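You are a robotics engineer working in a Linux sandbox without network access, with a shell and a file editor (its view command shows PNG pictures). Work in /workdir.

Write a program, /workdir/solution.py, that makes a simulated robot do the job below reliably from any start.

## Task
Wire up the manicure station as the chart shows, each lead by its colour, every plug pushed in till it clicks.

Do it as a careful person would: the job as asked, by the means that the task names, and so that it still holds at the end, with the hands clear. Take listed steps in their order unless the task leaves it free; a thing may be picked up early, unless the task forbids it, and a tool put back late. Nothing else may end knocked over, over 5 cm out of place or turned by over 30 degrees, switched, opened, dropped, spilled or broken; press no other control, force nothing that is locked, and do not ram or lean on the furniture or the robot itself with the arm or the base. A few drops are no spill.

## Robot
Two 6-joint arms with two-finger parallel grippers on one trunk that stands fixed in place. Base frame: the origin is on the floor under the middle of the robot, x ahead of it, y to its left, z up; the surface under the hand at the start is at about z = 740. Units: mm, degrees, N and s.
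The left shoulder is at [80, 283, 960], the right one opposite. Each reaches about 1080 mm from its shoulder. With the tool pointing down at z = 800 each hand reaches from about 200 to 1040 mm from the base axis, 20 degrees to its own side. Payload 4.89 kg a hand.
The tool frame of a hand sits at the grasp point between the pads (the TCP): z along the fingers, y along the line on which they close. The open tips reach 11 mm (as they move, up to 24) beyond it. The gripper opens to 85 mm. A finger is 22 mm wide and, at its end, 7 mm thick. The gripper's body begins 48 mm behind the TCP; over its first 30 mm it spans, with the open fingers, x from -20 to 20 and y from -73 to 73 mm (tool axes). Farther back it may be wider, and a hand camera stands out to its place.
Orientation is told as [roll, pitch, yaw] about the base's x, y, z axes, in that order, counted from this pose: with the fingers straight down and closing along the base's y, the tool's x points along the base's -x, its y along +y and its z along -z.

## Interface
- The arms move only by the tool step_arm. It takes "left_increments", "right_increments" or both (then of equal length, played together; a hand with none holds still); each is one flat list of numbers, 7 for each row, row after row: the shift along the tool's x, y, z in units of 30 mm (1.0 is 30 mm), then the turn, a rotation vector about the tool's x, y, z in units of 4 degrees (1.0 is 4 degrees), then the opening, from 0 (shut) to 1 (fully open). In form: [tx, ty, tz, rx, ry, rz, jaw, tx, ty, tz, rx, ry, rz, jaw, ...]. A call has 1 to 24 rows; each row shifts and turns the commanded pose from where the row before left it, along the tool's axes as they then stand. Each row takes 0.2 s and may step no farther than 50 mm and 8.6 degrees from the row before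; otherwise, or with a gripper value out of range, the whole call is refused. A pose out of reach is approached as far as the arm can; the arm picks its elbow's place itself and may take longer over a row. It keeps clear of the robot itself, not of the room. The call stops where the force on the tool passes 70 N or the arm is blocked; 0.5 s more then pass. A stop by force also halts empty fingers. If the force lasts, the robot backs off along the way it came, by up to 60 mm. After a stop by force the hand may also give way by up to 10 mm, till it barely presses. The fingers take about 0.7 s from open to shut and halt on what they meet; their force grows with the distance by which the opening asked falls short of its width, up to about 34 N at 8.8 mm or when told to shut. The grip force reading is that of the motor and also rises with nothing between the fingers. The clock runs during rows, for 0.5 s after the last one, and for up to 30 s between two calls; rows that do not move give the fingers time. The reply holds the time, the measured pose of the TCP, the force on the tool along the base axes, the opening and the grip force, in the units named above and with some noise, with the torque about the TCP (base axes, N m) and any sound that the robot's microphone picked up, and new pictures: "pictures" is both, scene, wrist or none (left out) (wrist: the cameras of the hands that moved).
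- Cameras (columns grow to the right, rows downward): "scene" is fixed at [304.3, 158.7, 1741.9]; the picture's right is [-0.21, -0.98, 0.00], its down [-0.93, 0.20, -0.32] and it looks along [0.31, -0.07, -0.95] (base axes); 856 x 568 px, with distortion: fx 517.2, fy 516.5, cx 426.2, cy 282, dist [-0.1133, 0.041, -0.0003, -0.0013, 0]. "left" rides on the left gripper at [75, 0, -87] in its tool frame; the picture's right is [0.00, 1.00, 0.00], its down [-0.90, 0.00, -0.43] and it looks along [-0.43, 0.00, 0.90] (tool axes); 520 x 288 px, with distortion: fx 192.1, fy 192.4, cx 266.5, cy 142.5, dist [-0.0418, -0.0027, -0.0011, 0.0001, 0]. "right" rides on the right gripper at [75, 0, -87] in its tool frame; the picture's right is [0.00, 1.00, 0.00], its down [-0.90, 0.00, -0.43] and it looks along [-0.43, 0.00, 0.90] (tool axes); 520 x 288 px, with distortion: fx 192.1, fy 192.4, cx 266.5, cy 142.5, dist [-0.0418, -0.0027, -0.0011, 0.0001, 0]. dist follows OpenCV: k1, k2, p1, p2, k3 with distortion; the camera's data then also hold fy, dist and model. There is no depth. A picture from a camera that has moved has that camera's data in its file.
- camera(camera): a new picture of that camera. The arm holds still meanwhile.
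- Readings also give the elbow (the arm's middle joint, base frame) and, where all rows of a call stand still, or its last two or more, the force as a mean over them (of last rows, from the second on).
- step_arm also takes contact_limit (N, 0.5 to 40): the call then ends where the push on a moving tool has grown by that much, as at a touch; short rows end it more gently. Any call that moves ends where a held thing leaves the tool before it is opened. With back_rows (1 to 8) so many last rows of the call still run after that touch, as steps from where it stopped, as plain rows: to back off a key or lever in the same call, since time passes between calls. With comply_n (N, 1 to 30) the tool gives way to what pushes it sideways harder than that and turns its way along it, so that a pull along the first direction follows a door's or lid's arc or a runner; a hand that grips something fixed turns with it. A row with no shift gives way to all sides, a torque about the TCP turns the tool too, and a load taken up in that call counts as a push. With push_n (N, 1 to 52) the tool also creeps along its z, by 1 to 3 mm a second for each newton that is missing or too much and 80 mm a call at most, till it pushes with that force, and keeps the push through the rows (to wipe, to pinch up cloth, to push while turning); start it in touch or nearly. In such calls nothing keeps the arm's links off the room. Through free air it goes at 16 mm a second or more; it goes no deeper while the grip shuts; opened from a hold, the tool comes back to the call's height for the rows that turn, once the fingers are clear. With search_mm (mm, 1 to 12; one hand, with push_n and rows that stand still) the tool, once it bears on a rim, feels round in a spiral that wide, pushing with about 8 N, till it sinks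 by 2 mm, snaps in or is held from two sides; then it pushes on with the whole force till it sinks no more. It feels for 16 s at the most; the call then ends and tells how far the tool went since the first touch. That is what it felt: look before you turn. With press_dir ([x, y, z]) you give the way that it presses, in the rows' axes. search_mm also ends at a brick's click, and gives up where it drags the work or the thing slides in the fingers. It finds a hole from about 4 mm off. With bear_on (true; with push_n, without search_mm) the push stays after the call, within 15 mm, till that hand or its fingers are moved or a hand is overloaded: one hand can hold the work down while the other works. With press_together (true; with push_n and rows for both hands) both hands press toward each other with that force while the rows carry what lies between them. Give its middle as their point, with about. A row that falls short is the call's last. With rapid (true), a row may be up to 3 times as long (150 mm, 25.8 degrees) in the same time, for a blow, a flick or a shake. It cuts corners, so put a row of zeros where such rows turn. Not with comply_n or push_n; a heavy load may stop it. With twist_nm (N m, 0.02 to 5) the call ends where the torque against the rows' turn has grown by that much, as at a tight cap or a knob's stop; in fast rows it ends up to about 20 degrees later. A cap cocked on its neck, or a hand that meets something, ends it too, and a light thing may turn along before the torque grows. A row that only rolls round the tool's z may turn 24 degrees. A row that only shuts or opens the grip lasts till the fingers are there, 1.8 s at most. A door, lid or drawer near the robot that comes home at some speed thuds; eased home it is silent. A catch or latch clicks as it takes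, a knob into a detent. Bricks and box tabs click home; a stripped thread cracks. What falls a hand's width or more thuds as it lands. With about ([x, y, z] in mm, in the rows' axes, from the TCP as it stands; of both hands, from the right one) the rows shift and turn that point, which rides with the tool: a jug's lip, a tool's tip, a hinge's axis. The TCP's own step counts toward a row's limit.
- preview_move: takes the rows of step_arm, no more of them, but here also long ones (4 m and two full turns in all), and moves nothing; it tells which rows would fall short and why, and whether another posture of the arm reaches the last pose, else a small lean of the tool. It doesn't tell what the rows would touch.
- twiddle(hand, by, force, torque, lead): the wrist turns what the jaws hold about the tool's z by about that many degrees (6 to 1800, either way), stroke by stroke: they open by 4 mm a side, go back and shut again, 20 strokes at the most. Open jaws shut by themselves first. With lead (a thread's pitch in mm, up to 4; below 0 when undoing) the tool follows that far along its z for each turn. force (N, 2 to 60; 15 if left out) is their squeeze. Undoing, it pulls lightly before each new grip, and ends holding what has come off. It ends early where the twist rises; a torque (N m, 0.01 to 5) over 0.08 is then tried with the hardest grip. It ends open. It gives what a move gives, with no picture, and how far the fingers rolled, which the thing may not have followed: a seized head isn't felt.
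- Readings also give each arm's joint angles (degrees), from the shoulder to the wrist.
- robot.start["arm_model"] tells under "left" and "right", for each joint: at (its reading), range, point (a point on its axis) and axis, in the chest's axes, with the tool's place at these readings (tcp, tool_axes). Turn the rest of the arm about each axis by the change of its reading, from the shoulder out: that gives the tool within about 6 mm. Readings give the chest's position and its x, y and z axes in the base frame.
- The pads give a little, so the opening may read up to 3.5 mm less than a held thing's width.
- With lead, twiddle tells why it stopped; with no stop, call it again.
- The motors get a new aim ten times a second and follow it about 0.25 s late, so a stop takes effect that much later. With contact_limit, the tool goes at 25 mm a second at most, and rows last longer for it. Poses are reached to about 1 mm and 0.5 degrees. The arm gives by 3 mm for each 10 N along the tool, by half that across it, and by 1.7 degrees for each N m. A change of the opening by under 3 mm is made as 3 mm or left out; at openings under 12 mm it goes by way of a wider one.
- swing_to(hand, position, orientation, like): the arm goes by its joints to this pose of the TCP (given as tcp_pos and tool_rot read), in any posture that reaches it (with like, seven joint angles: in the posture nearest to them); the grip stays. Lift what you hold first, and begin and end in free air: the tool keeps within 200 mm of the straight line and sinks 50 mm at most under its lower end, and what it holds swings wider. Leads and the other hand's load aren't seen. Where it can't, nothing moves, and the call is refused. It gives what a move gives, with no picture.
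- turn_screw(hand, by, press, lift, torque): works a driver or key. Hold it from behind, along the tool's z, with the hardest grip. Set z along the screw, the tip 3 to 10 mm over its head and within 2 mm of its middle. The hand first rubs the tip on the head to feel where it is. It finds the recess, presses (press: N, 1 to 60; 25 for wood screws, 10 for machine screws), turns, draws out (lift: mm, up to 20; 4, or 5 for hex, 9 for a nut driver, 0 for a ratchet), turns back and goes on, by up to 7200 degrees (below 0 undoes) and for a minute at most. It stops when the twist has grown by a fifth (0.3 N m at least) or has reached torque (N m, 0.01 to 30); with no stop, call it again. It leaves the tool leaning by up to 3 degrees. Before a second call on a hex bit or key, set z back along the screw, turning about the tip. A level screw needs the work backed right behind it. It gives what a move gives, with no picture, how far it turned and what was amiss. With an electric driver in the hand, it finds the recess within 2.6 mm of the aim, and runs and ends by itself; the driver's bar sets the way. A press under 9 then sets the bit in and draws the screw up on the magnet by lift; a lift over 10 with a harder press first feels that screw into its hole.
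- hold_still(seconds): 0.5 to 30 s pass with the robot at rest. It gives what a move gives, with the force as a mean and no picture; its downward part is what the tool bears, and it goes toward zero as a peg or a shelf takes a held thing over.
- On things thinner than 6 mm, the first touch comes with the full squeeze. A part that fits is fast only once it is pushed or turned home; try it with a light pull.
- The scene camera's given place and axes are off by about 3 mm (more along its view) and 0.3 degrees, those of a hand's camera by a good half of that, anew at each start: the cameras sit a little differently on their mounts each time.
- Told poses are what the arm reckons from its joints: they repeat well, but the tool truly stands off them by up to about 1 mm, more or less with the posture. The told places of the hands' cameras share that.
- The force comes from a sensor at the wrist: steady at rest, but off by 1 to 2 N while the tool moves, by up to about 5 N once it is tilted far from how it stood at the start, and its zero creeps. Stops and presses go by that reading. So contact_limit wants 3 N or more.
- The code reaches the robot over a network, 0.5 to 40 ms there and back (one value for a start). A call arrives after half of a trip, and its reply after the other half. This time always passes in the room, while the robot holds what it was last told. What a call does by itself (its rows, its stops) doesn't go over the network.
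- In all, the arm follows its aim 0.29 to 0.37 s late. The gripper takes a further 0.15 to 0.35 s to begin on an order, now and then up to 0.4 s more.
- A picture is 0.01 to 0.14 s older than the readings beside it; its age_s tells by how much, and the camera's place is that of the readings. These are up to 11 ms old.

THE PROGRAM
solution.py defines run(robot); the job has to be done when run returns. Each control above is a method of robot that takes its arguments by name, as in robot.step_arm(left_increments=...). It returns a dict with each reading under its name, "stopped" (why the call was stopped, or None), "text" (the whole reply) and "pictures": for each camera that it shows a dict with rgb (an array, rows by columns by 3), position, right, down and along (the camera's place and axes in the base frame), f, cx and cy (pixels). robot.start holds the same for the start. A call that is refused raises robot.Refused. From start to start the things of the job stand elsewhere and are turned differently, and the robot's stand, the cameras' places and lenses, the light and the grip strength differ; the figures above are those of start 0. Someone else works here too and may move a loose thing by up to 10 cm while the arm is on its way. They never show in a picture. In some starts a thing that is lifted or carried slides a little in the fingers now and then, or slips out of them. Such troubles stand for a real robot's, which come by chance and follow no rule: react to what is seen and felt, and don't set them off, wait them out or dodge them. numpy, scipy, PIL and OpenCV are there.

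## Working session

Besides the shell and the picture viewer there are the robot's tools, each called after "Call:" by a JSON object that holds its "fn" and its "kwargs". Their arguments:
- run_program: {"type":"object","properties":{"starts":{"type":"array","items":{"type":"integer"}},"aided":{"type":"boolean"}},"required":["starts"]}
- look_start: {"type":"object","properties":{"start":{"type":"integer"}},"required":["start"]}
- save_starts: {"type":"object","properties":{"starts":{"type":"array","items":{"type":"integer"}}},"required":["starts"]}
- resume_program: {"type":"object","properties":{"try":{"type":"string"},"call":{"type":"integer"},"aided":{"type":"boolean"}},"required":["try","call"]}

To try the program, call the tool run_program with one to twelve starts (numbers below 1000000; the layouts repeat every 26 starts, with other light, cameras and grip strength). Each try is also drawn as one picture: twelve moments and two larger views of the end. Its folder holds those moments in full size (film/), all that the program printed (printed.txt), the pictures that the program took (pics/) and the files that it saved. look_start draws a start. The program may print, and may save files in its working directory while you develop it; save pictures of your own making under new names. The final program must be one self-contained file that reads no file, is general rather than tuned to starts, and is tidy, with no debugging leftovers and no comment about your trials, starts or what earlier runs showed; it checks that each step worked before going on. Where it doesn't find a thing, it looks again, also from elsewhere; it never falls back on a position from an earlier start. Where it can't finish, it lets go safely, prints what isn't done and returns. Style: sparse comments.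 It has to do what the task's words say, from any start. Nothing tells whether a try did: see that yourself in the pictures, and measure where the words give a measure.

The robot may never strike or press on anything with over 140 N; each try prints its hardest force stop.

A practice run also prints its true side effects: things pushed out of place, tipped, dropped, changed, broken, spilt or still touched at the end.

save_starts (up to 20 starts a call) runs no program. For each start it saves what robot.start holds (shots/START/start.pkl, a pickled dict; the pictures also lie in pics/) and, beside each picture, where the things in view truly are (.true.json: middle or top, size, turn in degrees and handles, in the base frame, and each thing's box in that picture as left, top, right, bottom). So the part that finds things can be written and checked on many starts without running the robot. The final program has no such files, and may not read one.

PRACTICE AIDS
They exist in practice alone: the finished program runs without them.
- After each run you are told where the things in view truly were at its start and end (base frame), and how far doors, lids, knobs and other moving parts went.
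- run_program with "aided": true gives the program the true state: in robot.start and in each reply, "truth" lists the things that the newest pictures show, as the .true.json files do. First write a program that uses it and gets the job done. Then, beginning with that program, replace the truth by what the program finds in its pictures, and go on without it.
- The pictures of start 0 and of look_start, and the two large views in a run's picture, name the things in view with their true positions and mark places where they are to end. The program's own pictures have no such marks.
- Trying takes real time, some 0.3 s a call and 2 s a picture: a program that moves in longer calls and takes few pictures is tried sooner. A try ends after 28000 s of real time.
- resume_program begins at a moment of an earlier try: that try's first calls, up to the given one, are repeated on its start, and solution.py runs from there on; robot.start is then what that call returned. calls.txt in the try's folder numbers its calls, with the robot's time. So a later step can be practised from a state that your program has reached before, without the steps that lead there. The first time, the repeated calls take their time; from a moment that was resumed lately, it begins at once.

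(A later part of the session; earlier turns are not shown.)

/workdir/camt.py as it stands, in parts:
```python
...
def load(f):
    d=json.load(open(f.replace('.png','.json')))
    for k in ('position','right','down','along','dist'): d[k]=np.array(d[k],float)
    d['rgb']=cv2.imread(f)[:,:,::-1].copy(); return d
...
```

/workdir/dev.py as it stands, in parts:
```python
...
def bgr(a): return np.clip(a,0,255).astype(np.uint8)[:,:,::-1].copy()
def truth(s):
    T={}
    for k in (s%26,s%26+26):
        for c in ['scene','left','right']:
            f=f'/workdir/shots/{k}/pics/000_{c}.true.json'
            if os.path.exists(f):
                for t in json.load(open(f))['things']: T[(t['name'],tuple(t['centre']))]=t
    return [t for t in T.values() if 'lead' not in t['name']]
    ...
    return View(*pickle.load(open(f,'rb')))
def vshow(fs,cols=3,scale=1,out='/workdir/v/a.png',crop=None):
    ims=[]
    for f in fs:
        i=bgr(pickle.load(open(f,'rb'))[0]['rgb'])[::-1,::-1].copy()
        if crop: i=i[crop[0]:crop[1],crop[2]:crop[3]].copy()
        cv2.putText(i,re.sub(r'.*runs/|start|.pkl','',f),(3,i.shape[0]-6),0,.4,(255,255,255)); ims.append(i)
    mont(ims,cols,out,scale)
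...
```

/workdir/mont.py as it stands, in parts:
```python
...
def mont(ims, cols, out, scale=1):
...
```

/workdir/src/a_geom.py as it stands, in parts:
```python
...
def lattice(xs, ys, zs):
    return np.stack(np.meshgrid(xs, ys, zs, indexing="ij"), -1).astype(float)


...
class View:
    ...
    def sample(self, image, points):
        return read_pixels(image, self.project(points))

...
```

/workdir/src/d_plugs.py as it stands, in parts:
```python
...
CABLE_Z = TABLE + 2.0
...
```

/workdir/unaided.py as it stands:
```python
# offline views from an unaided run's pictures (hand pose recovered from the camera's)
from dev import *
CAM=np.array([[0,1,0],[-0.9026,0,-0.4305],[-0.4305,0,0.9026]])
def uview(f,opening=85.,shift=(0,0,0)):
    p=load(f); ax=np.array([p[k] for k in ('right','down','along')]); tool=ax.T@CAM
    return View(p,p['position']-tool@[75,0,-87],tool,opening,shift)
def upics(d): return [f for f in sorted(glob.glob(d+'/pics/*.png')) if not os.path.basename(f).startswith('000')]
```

View /workdir/runs/026_start163/film.png

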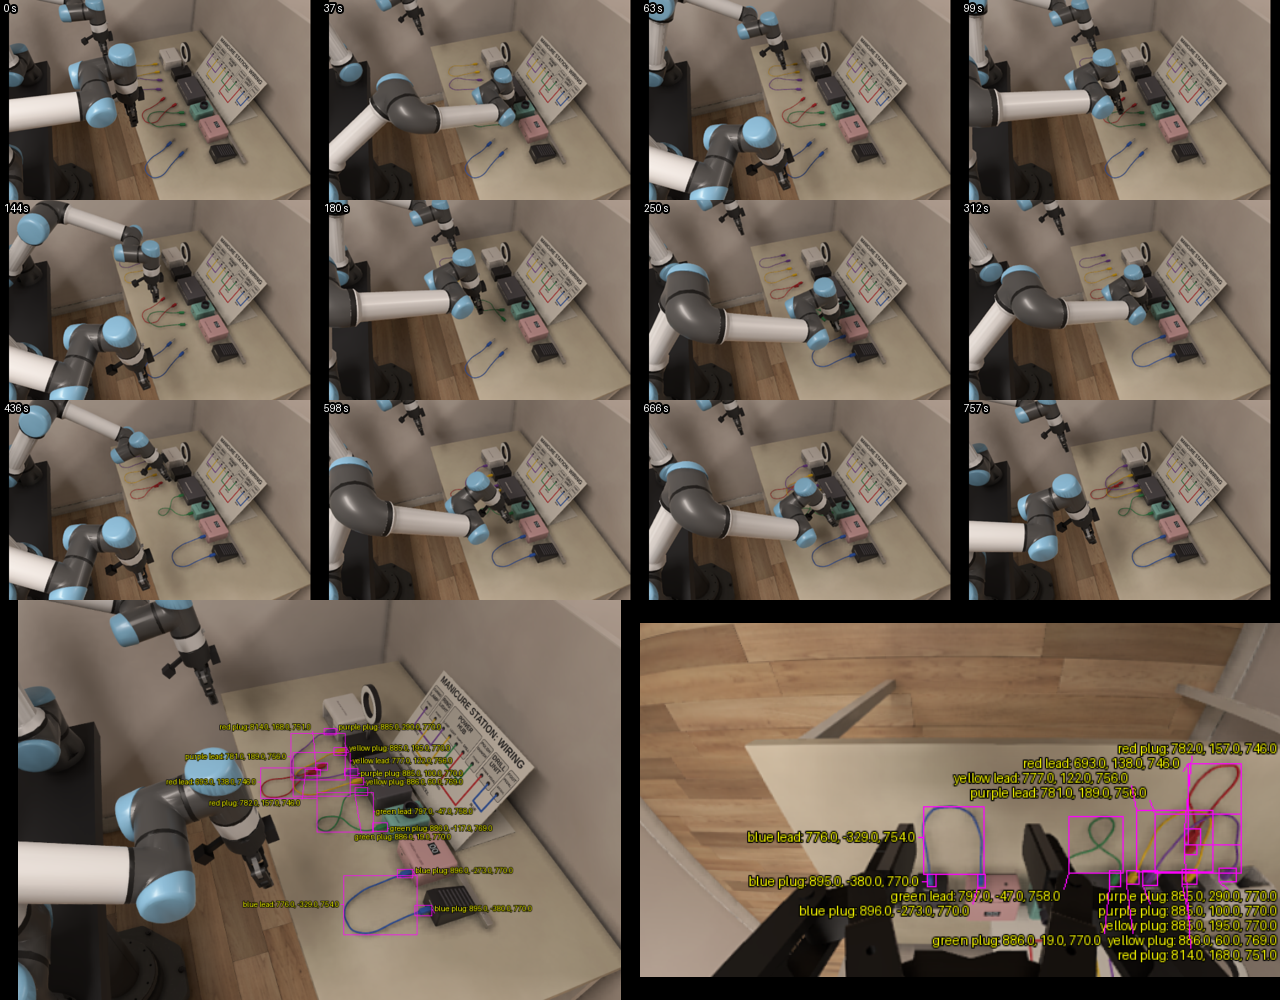

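View /workdir/runs/027_start169/film.png

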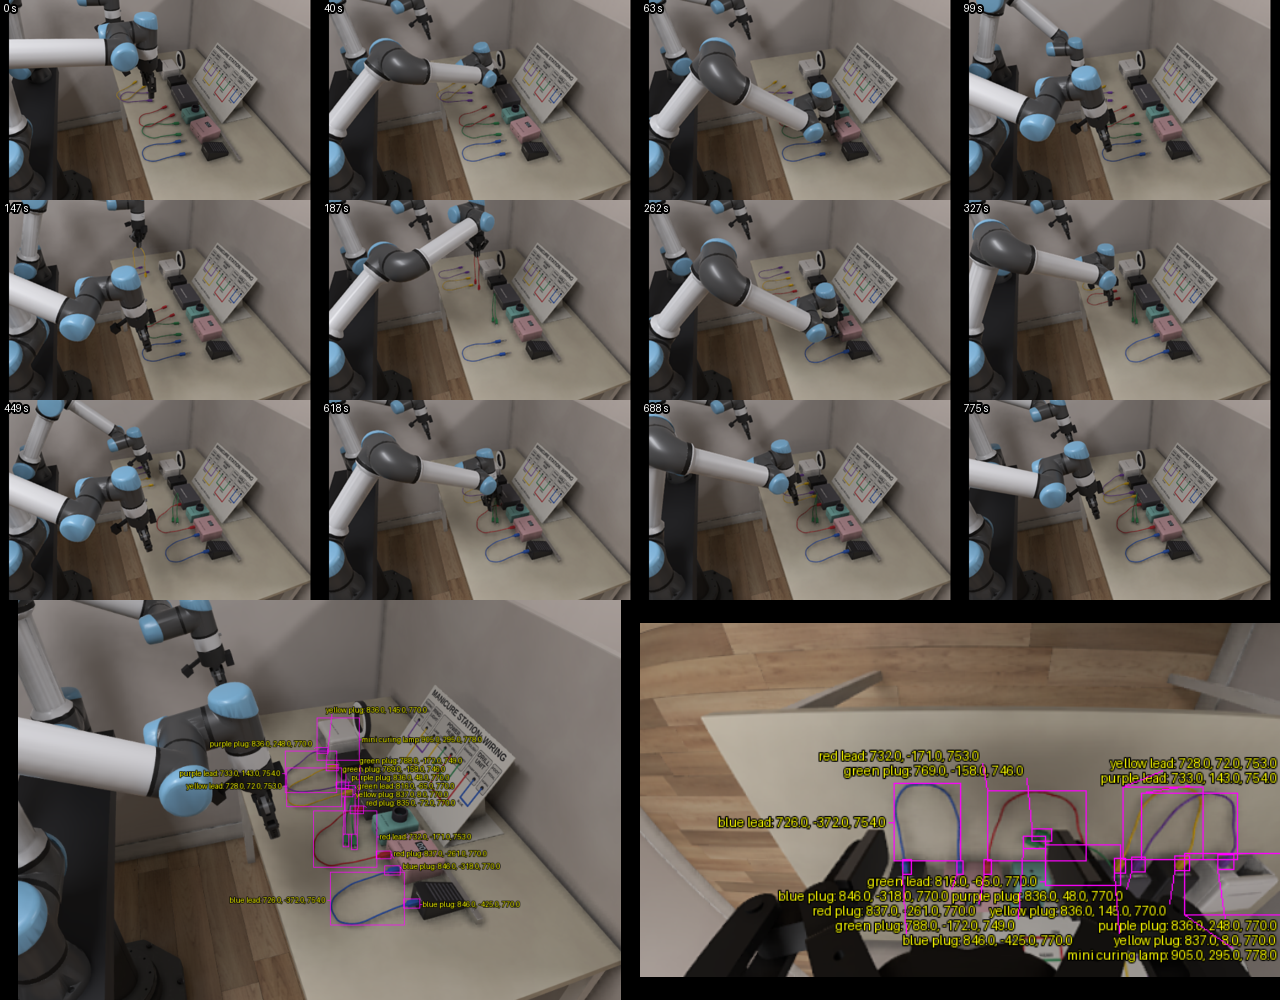

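```bash
cd /workdir
cat src/e_arm.py; sed -n '/def search/,/def examine/p' src/g_task.py; cat src/z_debug.py; cat mk.sh; ls runs/026_start163/pics/*.png | xargs -n1 basename | sed 's/.png//;s/eft//;s/ight//' | tr '\n' ' '; echo; echo; ls runs/027_start169/pics/*.png | xargs -n1 basename | sed 's/.png//;s/eft//;s/ight//' | tr '\n' ' '
```

```text
class Setback(Exception):
    """A step did not work as meant."""


class Arm:
    def __init__(self, robot, side):
        self.robot, self.side = robot, side
        self.outward = 1 if side == "left" else -1
        self.shift = np.zeros(3)
        self.heard = ""
        self.read(robot.start)
        self.aim, self.aim_tool, self.jaw = self.tcp, self.tool, min(self.opening / FULL_OPENING, 1.0)

    def read(self, reply):
        self.tcp = np.array(reply[self.side + "_tcp_pos"], float)
        self.tool = orientation(*reply[self.side + "_tool_rot"])
        self.force = np.array(reply[self.side + "_wrist_force"], float)
        self.opening = reply[self.side + "_grip_width"]
        self.joints = list(reply[self.side + "_joint angles"])
        self.heard += str(reply.get("heard") or "")
        self.picture = (reply.get("pictures") or {}).get(self.side)

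    def rows_needed(self, place, tool, step):
        turn = Rotation.from_matrix(self.aim_tool.T @ tool).magnitude()
        return max(1, int(np.ceil(max(np.linalg.norm(place - self.aim) / step, np.degrees(turn) / 8))))

    def rows_to(self, place, tool, count):
        """Rows that lead straight from the commanded pose to this one, which becomes the commanded pose."""
        turn = Rotation.from_matrix(self.aim_tool.T @ tool).as_rotvec() / count
        rows = []
        for i in range(count):
            axes = self.aim_tool @ Rotation.from_rotvec(turn * i).as_matrix()
            rows.append([*(axes.T @ (place - self.aim) / count / 30), *(np.degrees(turn) / 4), self.jaw])
        self.aim, self.aim_tool = np.array(place, float), tool
        return rows

    def move(self, place=None, tool=None, jaw=None, **options):
        if jaw is not None:
            self.jaw = float(jaw)
        goal = (self.aim if place is None else place, self.aim_tool if tool is None else tool)
        return drive({self: goal}, **options)

    def travel(self, place=None, tool=None, jaw=None, **options):
        """A move through free air, which has to arrive."""
        place, tool = self.aim if place is None else place, self.aim_tool if tool is None else tool
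        for slack in (1.6, 2.5, 4.0):
            stopped = self.move(place, tool, jaw, **options)
            if stopped:
                raise Setback(f"the {self.side} arm was stopped: {stopped}")
            turn = np.degrees(Rotation.from_matrix(self.tool.T @ tool).magnitude())
            if max(np.linalg.norm(self.tcp - place), 1.5 * turn) < slack:
                return
            self.aim, self.aim_tool = self.tcp, self.tool
        raise Setback(f"the {self.side} arm does not reach its aim")

    def settle(self, place, tool=None):
        self.travel(place, tool)
        for _ in range(2):
            if np.linalg.norm(place - self.tcp) > 0.7:
                self.move(self.aim + 0.8 * (place - self.tcp))

    def swing(self, place, angles, like):
        """Go by the joints to a pose, in the posture nearest to these joint angles."""
        try:
            reply = self.robot.swing_to(hand=self.side, position=[float(x) for x in place],
                                        orientation=[float(x) for x in angles], like=like)
        except self.robot.Refused as refusal:
            raise Setback(f"the {self.side} arm cannot swing round: {refusal}") from None
        self.read(reply)
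        self.aim, self.aim_tool = self.tcp, self.tool
        if reply["stopped"]:
            raise Setback(f"the {self.side} arm was stopped: {reply['stopped']}")

    def holds(self, low, high):
        return low < self.opening < high

    def look(self, place=None, tool=None, jaw=None, **options):
        self.travel(place, tool, jaw, rest=1, pictures="wrist", **options)
        return self.view()

    def view(self):
        picture = self.picture or self.robot.camera(camera=self.side)["pictures"][self.side]
        return View(picture, self.tcp, self.tool, self.opening, self.shift)


def drive(goals, step=45.0, rest=0, pictures=None, **options):
    """Move one arm or both in straight lines; returns why the move was stopped, if it was."""
    robot = next(iter(goals)).robot
    count = max(arm.rows_needed(*goal, step) for arm, goal in goals.items())
    rows = {arm: arm.rows_to(*goal, count) + [[0] * 6 + [arm.jaw]] * rest for arm, goal in goals.items()}
    for first in range(0, count + rest, 24):
        call = {arm.side + "_increments": [float(x) for row in rows[arm][first:first + 24] for x in row]
                for arm in goals}
        if pictures and first + 24 >= count + rest:
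            call["pictures"] = pictures
        try:
            reply = robot.step_arm(**call, **options)
        except robot.Refused as refusal:
            reply = dict(robot.hold_still(seconds=0.5), stopped=str(refusal))
        for arm in goals:
            arm.read(reply)
            if reply["stopped"]:
                arm.aim, arm.aim_tool = arm.tcp, arm.tool
        if reply["stopped"]:
            return reply["stopped"]
    return None
    def search(self, colour, count):
        """Look for a lead's loose plugs from one place after another, till all are in plain sight."""
        middle, anchor = self.whereabouts[colour], self.anchor(colour)
        if anchor is not None:
            middle = np.clip(middle, anchor[1] - 250, anchor[1] + 250)
        views = []
        for back, aside in LOOKOUTS:
            arm = self.arm_at(middle + aside)
            self.take_over(arm, np.array([self.rail - back, middle + aside, TABLE + 190]), tool_for(0, 10))
            views.append(arm.look())
            plugs = self.plugs_in(views, colour, (self.rail - 360, self.rail + 5), (middle - 500, middle + 500))
            self.note("loose", colour, plugs)
            if sum(plug.score > 0.7 - 0.04 * len(views) for plug in plugs) == count:
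                break
        return plugs

    def next_ends(self):
        """The open ends of the lead whose turn it is; one that keeps failing waits for the others."""
        ends = [end for end in WIRING if end not in self.seated]
        colour = min((end.colour for end in ends), key=lambda colour: self.setbacks[colour] // 5)
        return [end for end in ends if end.colour == colour]

    def choose(self, ends):
        """A plug and its socket. The one that moves away from its mate goes first, so the cable makes no loop."""
        plugs = self.search(ends[0].colour, len(ends))
        if not plugs:
            raise Setback(f"no loose {ends[0].colour} plug is in sight")
        if len(plugs) == 1:
            return plugs[0], min(ends, key=lambda end: np.linalg.norm(self.socket(end).place - plugs[0].place))
        leftward = sum(heading(plug.yaw + 90) for plug in plugs) + [0, 0.3, 0]
        plugs = sorted(plugs, key=lambda plug: -plug.at([-30, 0, 0]) @ leftward)
        outward = [side * (self.socket(end).place[1] - plug.place[1]) for side, plug, end in zip((1, -1), plugs, ends)]
        return plugs[np.argmax(outward)], ends[np.argmax(outward)]

    def examine(self, arm, colour, plug):
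import pickle as _pk, time as _time, traceback as _tb
np.set_printoptions(precision=1, suppress=True)
_LOG = open("log.txt", "w"); _N = [0, 0.0]; _C = Counter(); _T0 = _time.time()
Pose.__repr__ = lambda p: f"<{p.place[0]:.1f},{p.place[1]:.1f} {p.yaw:.1f} s{p.score:.2f}>"
def _note(self, *w):
    print(f"[{_N[0]} t{_N[1]:.0f}]", *w, file=_LOG, flush=True)
    _C[w[0]] += 1
Station.note = _note
_view = Arm.view
def _v(self):
    v = _view(self); pic = self.picture
    if pic: _pk.dump(({k: x for k, x in pic.items()}, self.tcp, self.tool, self.opening, self.shift), open(f"v{_N[0]:03d}_{self.side}.pkl", "wb"))
    return v
Arm.view = _v
class _Robot:
    def __init__(s, r): s._r = r
    def __getattr__(s, k):
        f = getattr(s._r, k)
        if k in ("start", "Refused"): return f
        def g(**kw):
            _N[0] += 1; o = f(**kw); _N[1] = o.get("time", _N[1])
            if o.get("stopped"): _note(None, "stopped", o["stopped"][:110])
            if o.get("heard"): _note(None, "heard", o["heard"])
            if o.get("truth"): _pk.dump(o["truth"], open(f"t{_N[0]:03d}.pkl", "wb"))
            return o
        return g
_run = run
def run(robot):
    try: _run(_Robot(robot))
    except Exception: _tb.print_exc(); print(_tb.format_exc(), file=_LOG, flush=True)
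    print("setbacks", _C["SETBACK"], "draws", _C["draw"], "calls", _N[0], "sim", _N[1], "real", round(_time.time() - _T0))
#!/bin/bash
cd /workdir
python - "$@" <<'P'
import glob,sys,re
final='final' in sys.argv
fs=sorted(glob.glob('src/[a-y]_*.py'))+([] if final else sorted(glob.glob('src/z_*.py')))
s='\n\n\n'.join(open(f).read().strip('\n') for f in fs)+'\n'
if final:
    s=s.replace("    def note(self, *words):\n        pass\n\n","")
    s=re.sub(r'(?m)^ *self\.note\(.*\)\n','',s)
    assert 'note(' not in s
open('solution.py','w').write(s)
compile(s,'s','exec')
P
000_l 000_r 000_scene 001_l 001_r 002_l 002_r 003_l 003_r 007_l 016_l 020_r 031_r 035_r 047_r 049_l 049_r 052_l 054_l 077_l 077_r 080_l 082_l 102_l 102_r 105_r 106_r 109_l 130_l 130_r 133_r 134_r 136_r 137_r 146_r 161_r 163_r 164_r 175_r 176_r 193_l 193_r 195_r 196_r 198_r 199_r 210_r 225_r 227_r 228_r 242_r 257_r 258_r 270_l 270_r 273_l 275_r 276_r 277_r 278_r 279_l 279_r 281_l 284_r 285_r 286_r 287_r 288_l 288_r 290_l 291_l 293_r 295_r 296_r 297_r 298_l 298_r 300_l 302_r 303_r 304_r 305_r 306_r 307_l 307_r 310_l 312_r 313_r 314_r 315_r 316_l 316_r 318_l 319_l 322_l 323_l 331_l 342_l 344_l 345_l 354_l 365_l 365_r 367_l 369_l 370_l 381_l 382_l 392_l 395_l 396_l 408_l 419_l 419_r 421_l 422_l 424_r 425_r 426_r 427_r 428_r 429_l 429_r 431_l 434_r 435_r 436_r 437_r 438_l 438_r 440_l 441_l 443_r 444_r 445_r 446_r 447_r 448_l 448_r 450_l 453_r 454_r 455_r 456_r 457_l 457_r 459_l 461_r 462_r 463_r 464_r 465_l 465_r 467_l 469_r 471_r 472_r 473_r 474_l 474_r 476_l 477_l 479_r 480_r 481_r 482_r 483_r 484_l 484_r 486_l 488_r 489_r 491_r 492_r 493_l 493_r 495_l 497_r 498_r 499_r 500_r 501_r 502_l 502_r 504_l 505_l 507_r 508_r 509_r 510_r 511_r 512_l 512_r 515_l 517_r 518_r 519_r 520_r 

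000_l 000_r 000_scene 001_l 001_r 002_l 002_r 003_l 003_r 007_l 016_l 020_r 029_r 032_r 042_r 046_r 056_r 059_r 069_r 071_r 073_l 073_r 076_l 078_l 100_l 100_r 103_l 105_l 124_l 124_r 127_r 129_r 149_l 149_r 151_r 153_r 155_r 163_r 178_r 180_r 181_r 190_r 205_l 205_r 207_r 209_r 211_r 212_r 213_r 221_l 221_r 223_r 224_r 226_r 228_r 229_r 230_r 232_l 232_r 234_r 236_r 238_r 239_r 240_r 242_l 242_r 244_r 246_r 247_r 249_r 250_r 251_r 253_l 253_r 255_r 257_r 259_r 260_r 261_r 262_l 262_r 265_l 267_r 268_r 279_r 290_r 291_r 294_r 295_r 305_r 318_l 318_r 320_l 322_l 323_l 333_l 347_l 349_l 350_l 361_l 372_l 372_r 374_l 376_l 377_l 386_l 397_l 399_l 400_l 411_l 421_l 421_r 424_r 426_r 427_r 428_r 429_l 429_r 431_r 433_r 435_r 437_r 438_r 439_r 441_r 442_l 442_r 444_r 446_r 447_r 448_r 449_l 449_r 451_r 453_r 454_r 455_r 457_l 457_r 459_r 461_r 462_r 463_r 464_l 464_r 466_r 468_r 469_r 470_r 471_l 471_r 473_r 476_r 477_r 478_r 479_l 479_r 481_r 483_r 484_r 485_r 486_l 486_r 488_r 490_r 491_r 492_r 494_l 494_r 496_r 497_r 499_r 500_r 501_r 502_l 502_r 504_r 506_r 508_r 509_r 511_l 512_l 515_r 516_r 517_r 
```

```bash
cd /workdir && cat mont.py && cat > ushow.py <<'EOF'
import sys,glob,cv2
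from mont import mont
d=sys.argv[1]; ims=[]
for n in sys.argv[3:]:
    f=glob.glob(f'/workdir/runs/{d}*/pics/{n}*.png')[0]
    i=cv2.imread(f)[::-1,::-1].copy(); cv2.putText(i,n,(3,i.shape[0]-6),0,.5,(255,255,255)); ims.append(i)
mont(ims,3,'/workdir/v/'+sys.argv[2]+'.png',1)
EOF
python3 ushow.py 026_start163 a 054_l 082_l 106_r 109_l 134_r 164_r 196_r 228_r 273_l 276_r 277_r 278_r; python3 ushow.py 027_start169 b 105_l 124_r 127_r 129_r 149_r 149_l 207_r 211_r 212_r 213_r 228_r 229_r
```

```text
import cv2, numpy as np, sys
def mont(ims, cols, out, scale=1):
    h=max(i.shape[0] for i in ims); w=max(i.shape[1] for i in ims)
    rows=(len(ims)+cols-1)//cols
    M=np.zeros((rows*h,cols*w,3),np.uint8)
    for k,i in enumerate(ims):
        r,c=divmod(k,cols); M[r*h:r*h+i.shape[0],c*w:c*w+i.shape[1]]=i
    if scale!=1: M=cv2.resize(M,None,fx=scale,fy=scale,interpolation=cv2.INTER_AREA if scale<1 else cv2.INTER_CUBIC)
    cv2.imwrite(out,M)
```

View /workdir/v/a.png

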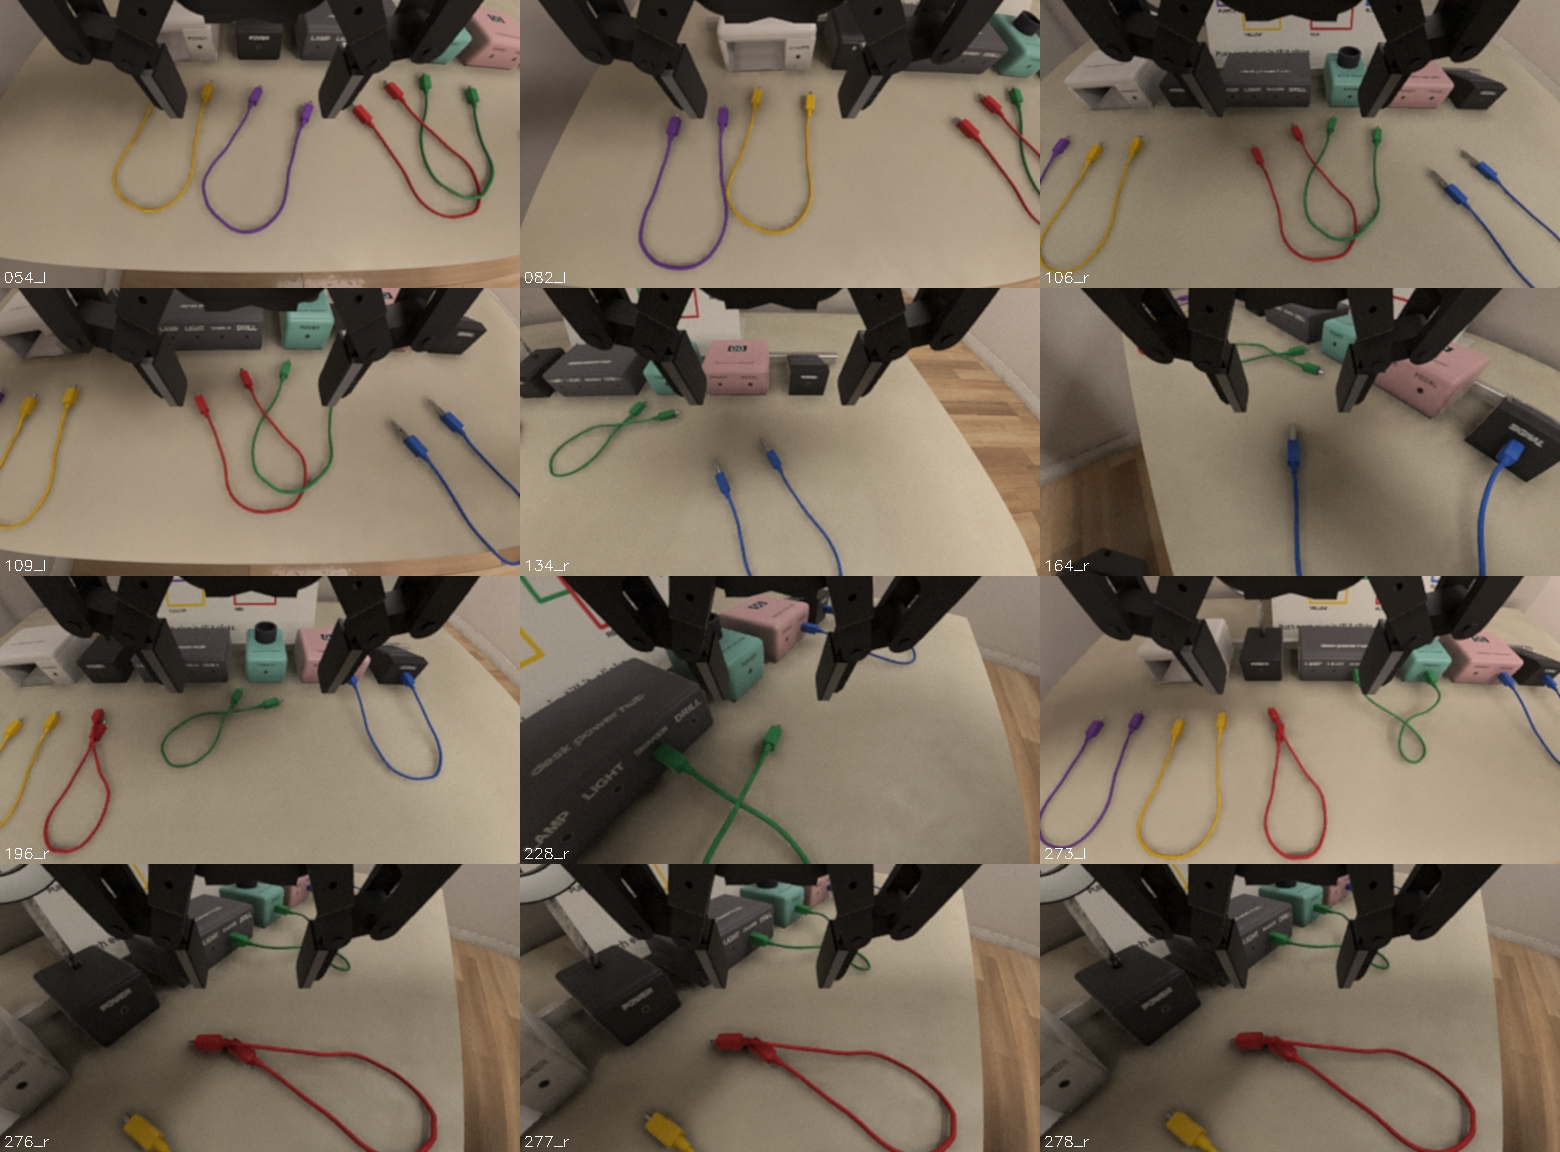

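View /workdir/v/b.png

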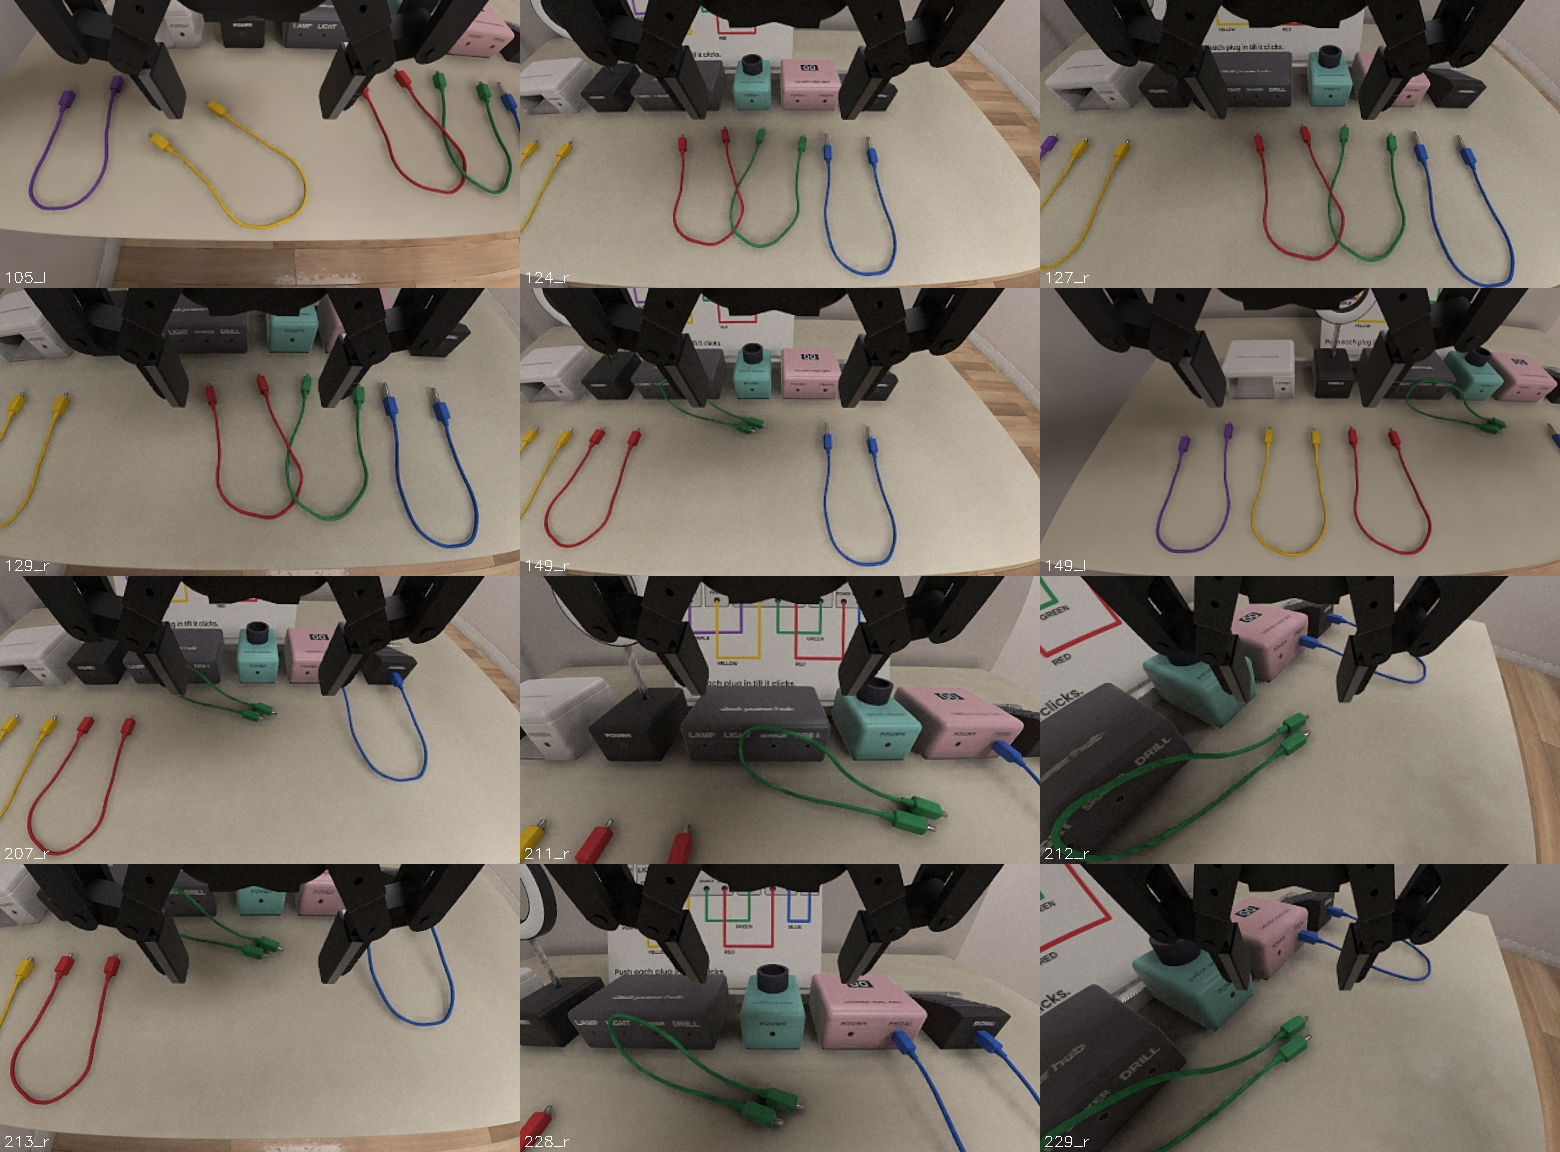

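```bash
cd /workdir && sed -n '/^class View/,/^def /p' src/a_geom.py && sed -n '/^def find_plugs/,$p' src/d_plugs.py && sed -n '/def plugs_in/,/def search/p' src/g_task.py; grep -n "note(" src/g_task.py
```

```text
class View:
    """A picture together with the camera that took it."""

    def __init__(self, picture, tcp=None, tool=None, opening=FULL_OPENING, shift=(0, 0, 0)):
        self.rgb = np.asarray(picture["rgb"], np.float32)
        self.axes = np.array([picture[k] for k in ("right", "down", "along")], float)
        self.position = np.asarray(picture["position"], float) + np.asarray(shift) @ self.axes
        self.focal = np.array([picture["f"], picture.get("fy", picture["f"])])
        self.centre = np.array([picture["cx"], picture["cy"]]) - 0.5
        self.dist = np.asarray(picture.get("dist", np.zeros(5)), float)
        self.tcp, self.tool, self.opening = tcp, tool, opening
        self.grey = self.rgb.mean(2)
        self.clear = self._clear_of_gripper()
        colour = (cv2.GaussianBlur(self.rgb, (0, 0), 0.65) + 2) / self._table_colour()
        self.tint = np.log(colour[..., [0, 2]] / colour[..., [1]]).astype(np.float32)
        self.light = colour.mean(2).astype(np.float32)

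    @cached_property
    def leads(self):
        """For each colour, how far each pixel's tint goes from the table's toward it: about 1 on that lead."""
        images = {}
        for colour, (red, blue) in LEAD_TINTS.items():
            size = red ** 2 + blue ** 2
            along, across = self.tint @ [red, blue] / size, np.abs(self.tint @ [-blue, red]) / size
            astray = np.maximum(across - 0.1 - 0.15 * along, 0)
            images[colour] = np.clip(along - 2.5 * astray, 0, 1).astype(np.float32)
        return images

    def other_leads(self, colour):
        return np.max([image for other, image in self.leads.items() if other != colour], 0)

    @cached_property
    def any_lead(self):
        return self.other_leads(None)

    @cached_property
    def uncovered(self):
        leads = ndimage.binary_opening(self.any_lead > 0.5)
        return self.clear * ~ndimage.binary_dilation(leads, iterations=2)

    def project(self, points):
        q = (np.asarray(points) - self.position) @ self.axes.T
        depth = np.maximum(q[..., 2], 1.0)
        x, y = np.clip(q[..., 0] / depth, -1.9, 1.9), np.clip(q[..., 1] / depth, -1.2, 1.2)
        k1, k2, p1, p2, k3 = self.dist
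        r = x * x + y * y
        radial = 1 + r * (k1 + r * (k2 + r * k3))
        u = x * radial + 2 * p1 * x * y + p2 * (r + 2 * x * x)
        v = y * radial + p1 * (r + 2 * y * y) + 2 * p2 * x * y
        return np.stack([u, v], -1) * self.focal + self.centre

    def from_tool(self, points):
        return self.tcp + np.asarray(points) @ self.tool.T

    def sample(self, image, points):
        return read_pixels(image, self.project(points))

    def _clear_of_gripper(self):
        clear = np.ones(self.grey.shape, np.uint8)
        if self.tcp is not None:
            half, tip = self.opening / 2, tip_reach(self.opening)
            for side in (-1, 1):
                pad = np.vstack([corners((-11, 11), (half, half + 7), (tip, tip - 38)),
                                 corners((-11, 11), (half + 15,), (tip - 10, tip - 38))])
                link = np.vstack([corners((-14, 14), (half + 5, half + 30), (tip - 38,)),
                                  corners((-14, 16), (7 + half * 0.2, 56 + half * 0.3), (-66,))])
                palm = corners((-17, 18), (0, 28), (-58, -70))
                for part in (pad, link, palm):
                    outline = self.project(self.from_tool(part * [1, side, 1]))
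                    cv2.fillConvexPoly(clear, cv2.convexHull(outline.round().astype(np.int32)), 0)
            clear = cv2.erode(clear, np.ones((3, 3), np.uint8))
        return clear.astype(np.float32)

    def _table_colour(self):
        """The commonest light, slightly warm colour: the table top."""
        pixels = cv2.blur(self.rgb, (5, 5))[::3, ::3][self.clear[::3, ::3] > 0] + 1
        pixels = pixels[pixels.mean(1) > 0.55 * np.percentile(pixels.mean(1), 90)]
        tint = np.log(pixels[:, [0, 2]] / pixels[:, [1]])
        counts, *edges = np.histogram2d(*tint.T, bins=(40, 50), range=((-0.2, 0.3), (-0.55, 0.05)))
        peak = np.unravel_index(ndimage.gaussian_filter(counts, 1.5).argmax(), counts.shape)
        near = np.linalg.norm(tint - [e[i] + 0.006 for e, i in zip(edges, peak)], axis=1) < 0.05
        return np.median(pixels[near] if near.any() else pixels, 0)


def read_pixels(image, pixels):
def find_plugs(views, colour, xs, ys):
    """The plugs of a colour that lie on the table between these bounds, best first."""
    plane = lattice(np.arange(*xs, 2.0), np.arange(*ys, 2.0), PLUG_Z)[:, :, 0]
    mass = cv2.GaussianBlur(plan_map(views, [view.leads[colour] for view in views], plane), (0, 0), 2.5)
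    peaks = np.argwhere((mass == ndimage.maximum_filter(mass, 9)) & (mass > 0.33))
    candidates = []
    for peak in sorted(peaks, key=lambda peak: -mass[tuple(peak)])[:6]:
        view = best_view(views, plane[tuple(peak)])
        candidates += [(pose, view) for pose in plug_candidates(view, colour, plane[tuple(peak)])]
    found = []
    for guess, view in sorted(candidates, key=lambda candidate: -candidate[0].score):
        if not any(overlap(guess, other) for other in found):
            found.append(fit_plug(view, colour, guess))
    return sorted((plug for plug in found if plug.score > 0.5), key=lambda plug: -plug.score)


def overlap(plug, other):
    ahead, aside, _ = other.local(plug.at(corners(np.arange(-12, 13, 3), (-4, 0, 4), 0))).T
    return ((ahead < BODY_HALF) & (ahead > -BODY_HALF - 8) & (np.abs(aside) < PLUG_HALF + 1)).mean() > 0.2


def pitched(points, angle):
    return np.asarray(points) @ Rotation.from_euler("y", -angle, degrees=True).as_matrix().T


def match_held_plug(view, colour, meant):
    """How well the picture shows a plug in the fingers, in about the pose that it is meant to have."""
    shape = Silhouette(view, colour, meant, 10, held=True)
    if shape.area < 100:
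        return 0.0

    def misfit(guess):
        ahead, up, pitch, aside = guess
        outline = shape.misfit(lambda part: meant.at(pitched(part, pitch) + [ahead, aside, up]))
        return np.append(outline, guess * [0.25, 0.5, 0.12, 0.5])

    return 1 - 2 * minimise(misfit, np.zeros(4)).cost / shape.area


def fit_seated_plug(view, colour, socket):
    """The gap between a socket and the body of the plug in it, how far to its left that plug is, and the match."""
    shape = Silhouette(view, colour, Pose(socket.at([-BODY_HALF - 3, 0, 0]), socket.yaw), 11)
    if shape.area < 15:
        return 0.0, 0.0, 0.0

    def misfit(guess):
        gap, aside = guess
        return np.append(shape.misfit(lambda part: socket.at(part + [-BODY_HALF - gap, aside, 0])), guess * 0.2)

    fit = minimise(misfit, np.zeros(2))
    return *fit.x, 1 - 2 * fit.cost / shape.area


def trace_cable(view, colour, plug, length=18):
    """Poses along the cable behind a plug, each heading toward the plug. It may run under other cables."""
    place, yaw = plug.at([-BODY_HALF - 10, 0, -2]), plug.yaw
    turns = np.arange(-24, 25, 3)
    own = view.leads[colour] * view.clear
    likely = np.maximum(own, 0.4 * view.any_lead * view.clear)
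    trace = []
    for _ in range(length):
        lines = np.array([place - np.outer(np.arange(2, 16, 2), heading(yaw + turn)) for turn in turns])
        best = np.argmax(view.sample(likely, lines).mean(1) - 0.003 * np.abs(turns))
        yaw += turns[best]
        place = place - 6 * heading(yaw)
        place[2] = max(place[2] - 0.5, CABLE_Z)
        trace.append(Pose(place, wrap(yaw), float(view.sample(own, lines[best]).mean())))
    return trace
    def plugs_in(self, views, colour, xs, ys):
        seated = [self.socket(end).at([-BODY_HALF - 8 * (end in self.stuck), 0, 0])
                  for end in self.seated if end.colour == colour]

        def is_seated(plug):
            return any(np.linalg.norm(view.project(plug.place) - view.project(place))
                       < 13 * view.focal[0] / np.linalg.norm(place - view.position)
                       for view in views for place in seated)

        plugs = find_plugs(views, colour, (xs[0], min(xs[1], self.rail + 5)), ys)
        return [plug for plug in plugs if not is_seated(plug)][:2 - len(seated)]

    def search(self, colour, count):
38:    def note(self, *words):
83:            self.note("device", name, self.devices[name])
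88:        self.note("rail", self.rail)
111:        self.note("inspect", name, fitted)
150:            self.note("pushed", name, arm.tcp + nose, arm.force - zero)
175:            self.note("put", held, arm.force, arm.tcp - pose.at(ROOF))
186:            self.note("roof", arm.opening, arm.force, arm.tcp - start)
247:            self.note("loose", colour, plugs)
280:            self.note("close", colour, seen)
297:        self.note("down", grip.opening, arm.tcp - grip.tcp, arm.force)
301:        self.note("shut", arm.opening)
317:            self.note("lane", colour, round(right), round(left), len(spreads[colour]))
347:        self.note("relay", colour, grip.tcp, round(grip.yaw))
369:        self.note("draw", end.colour, plug, grip.tcp, round(grip.yaw), release.tcp, round(release.yaw), grip.opening)
400:            self.note("push", frame(self.socket(end).yaw) @ (arm.tcp - home), frame(self.socket(end).yaw) @ load, arm.heard)
463:        self.note("gap", *end, round(gap, 1), round(aside, 1), round(match, 2))
536:                    self.note("job", plug, *end)
542:                self.note("SETBACK", setback)
```

```bash
cd /workdir && cat > cross.py <<'EOF'
from unaided import *
ims=[]
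ds=sorted(glob.glob('runs/02[567]_start*'),key=lambda d:int(d.split('start')[1])%26)
for d in ds:
    s=int(d.split('start')[1]); fs=upics(d)[:6]
    V=[uview(f) for f in fs]
    T=[t for t in truth(s) if 'plug' in t['name']]; c=np.mean([t['centre'] for t in T],0)
    plane=lattice(c[0]+np.arange(120,-230,-1.6),c[1]+np.arange(450,-450,-1.6),CABLE_Z)[:,:,0]
    w=np.array([v.sample(v.clear,plane)*(300/np.linalg.norm(plane-v.position,axis=-1))**8 for v in V]); k=w.argmax(0)
    im=np.zeros(plane.shape[:2]+(3,))
    for i,(v,f) in enumerate(zip(V,fs)):
        rgb=load(f)['rgb'].astype(np.float32)
        for ch in range(3): im[...,ch][k==i]=v.sample(np.ascontiguousarray(rgb[...,ch]),plane)[k==i]
    im=bgr(im*170/np.percentile(im,70)); cv2.putText(im,f'{s%26} ({s})',(3,im.shape[0]-6),0,.6,(255,255,255),2); ims.append(im)
mont(ims,3,'v/a.png',1)
EOF
python3 cross.py
```

```text
(no output)
```

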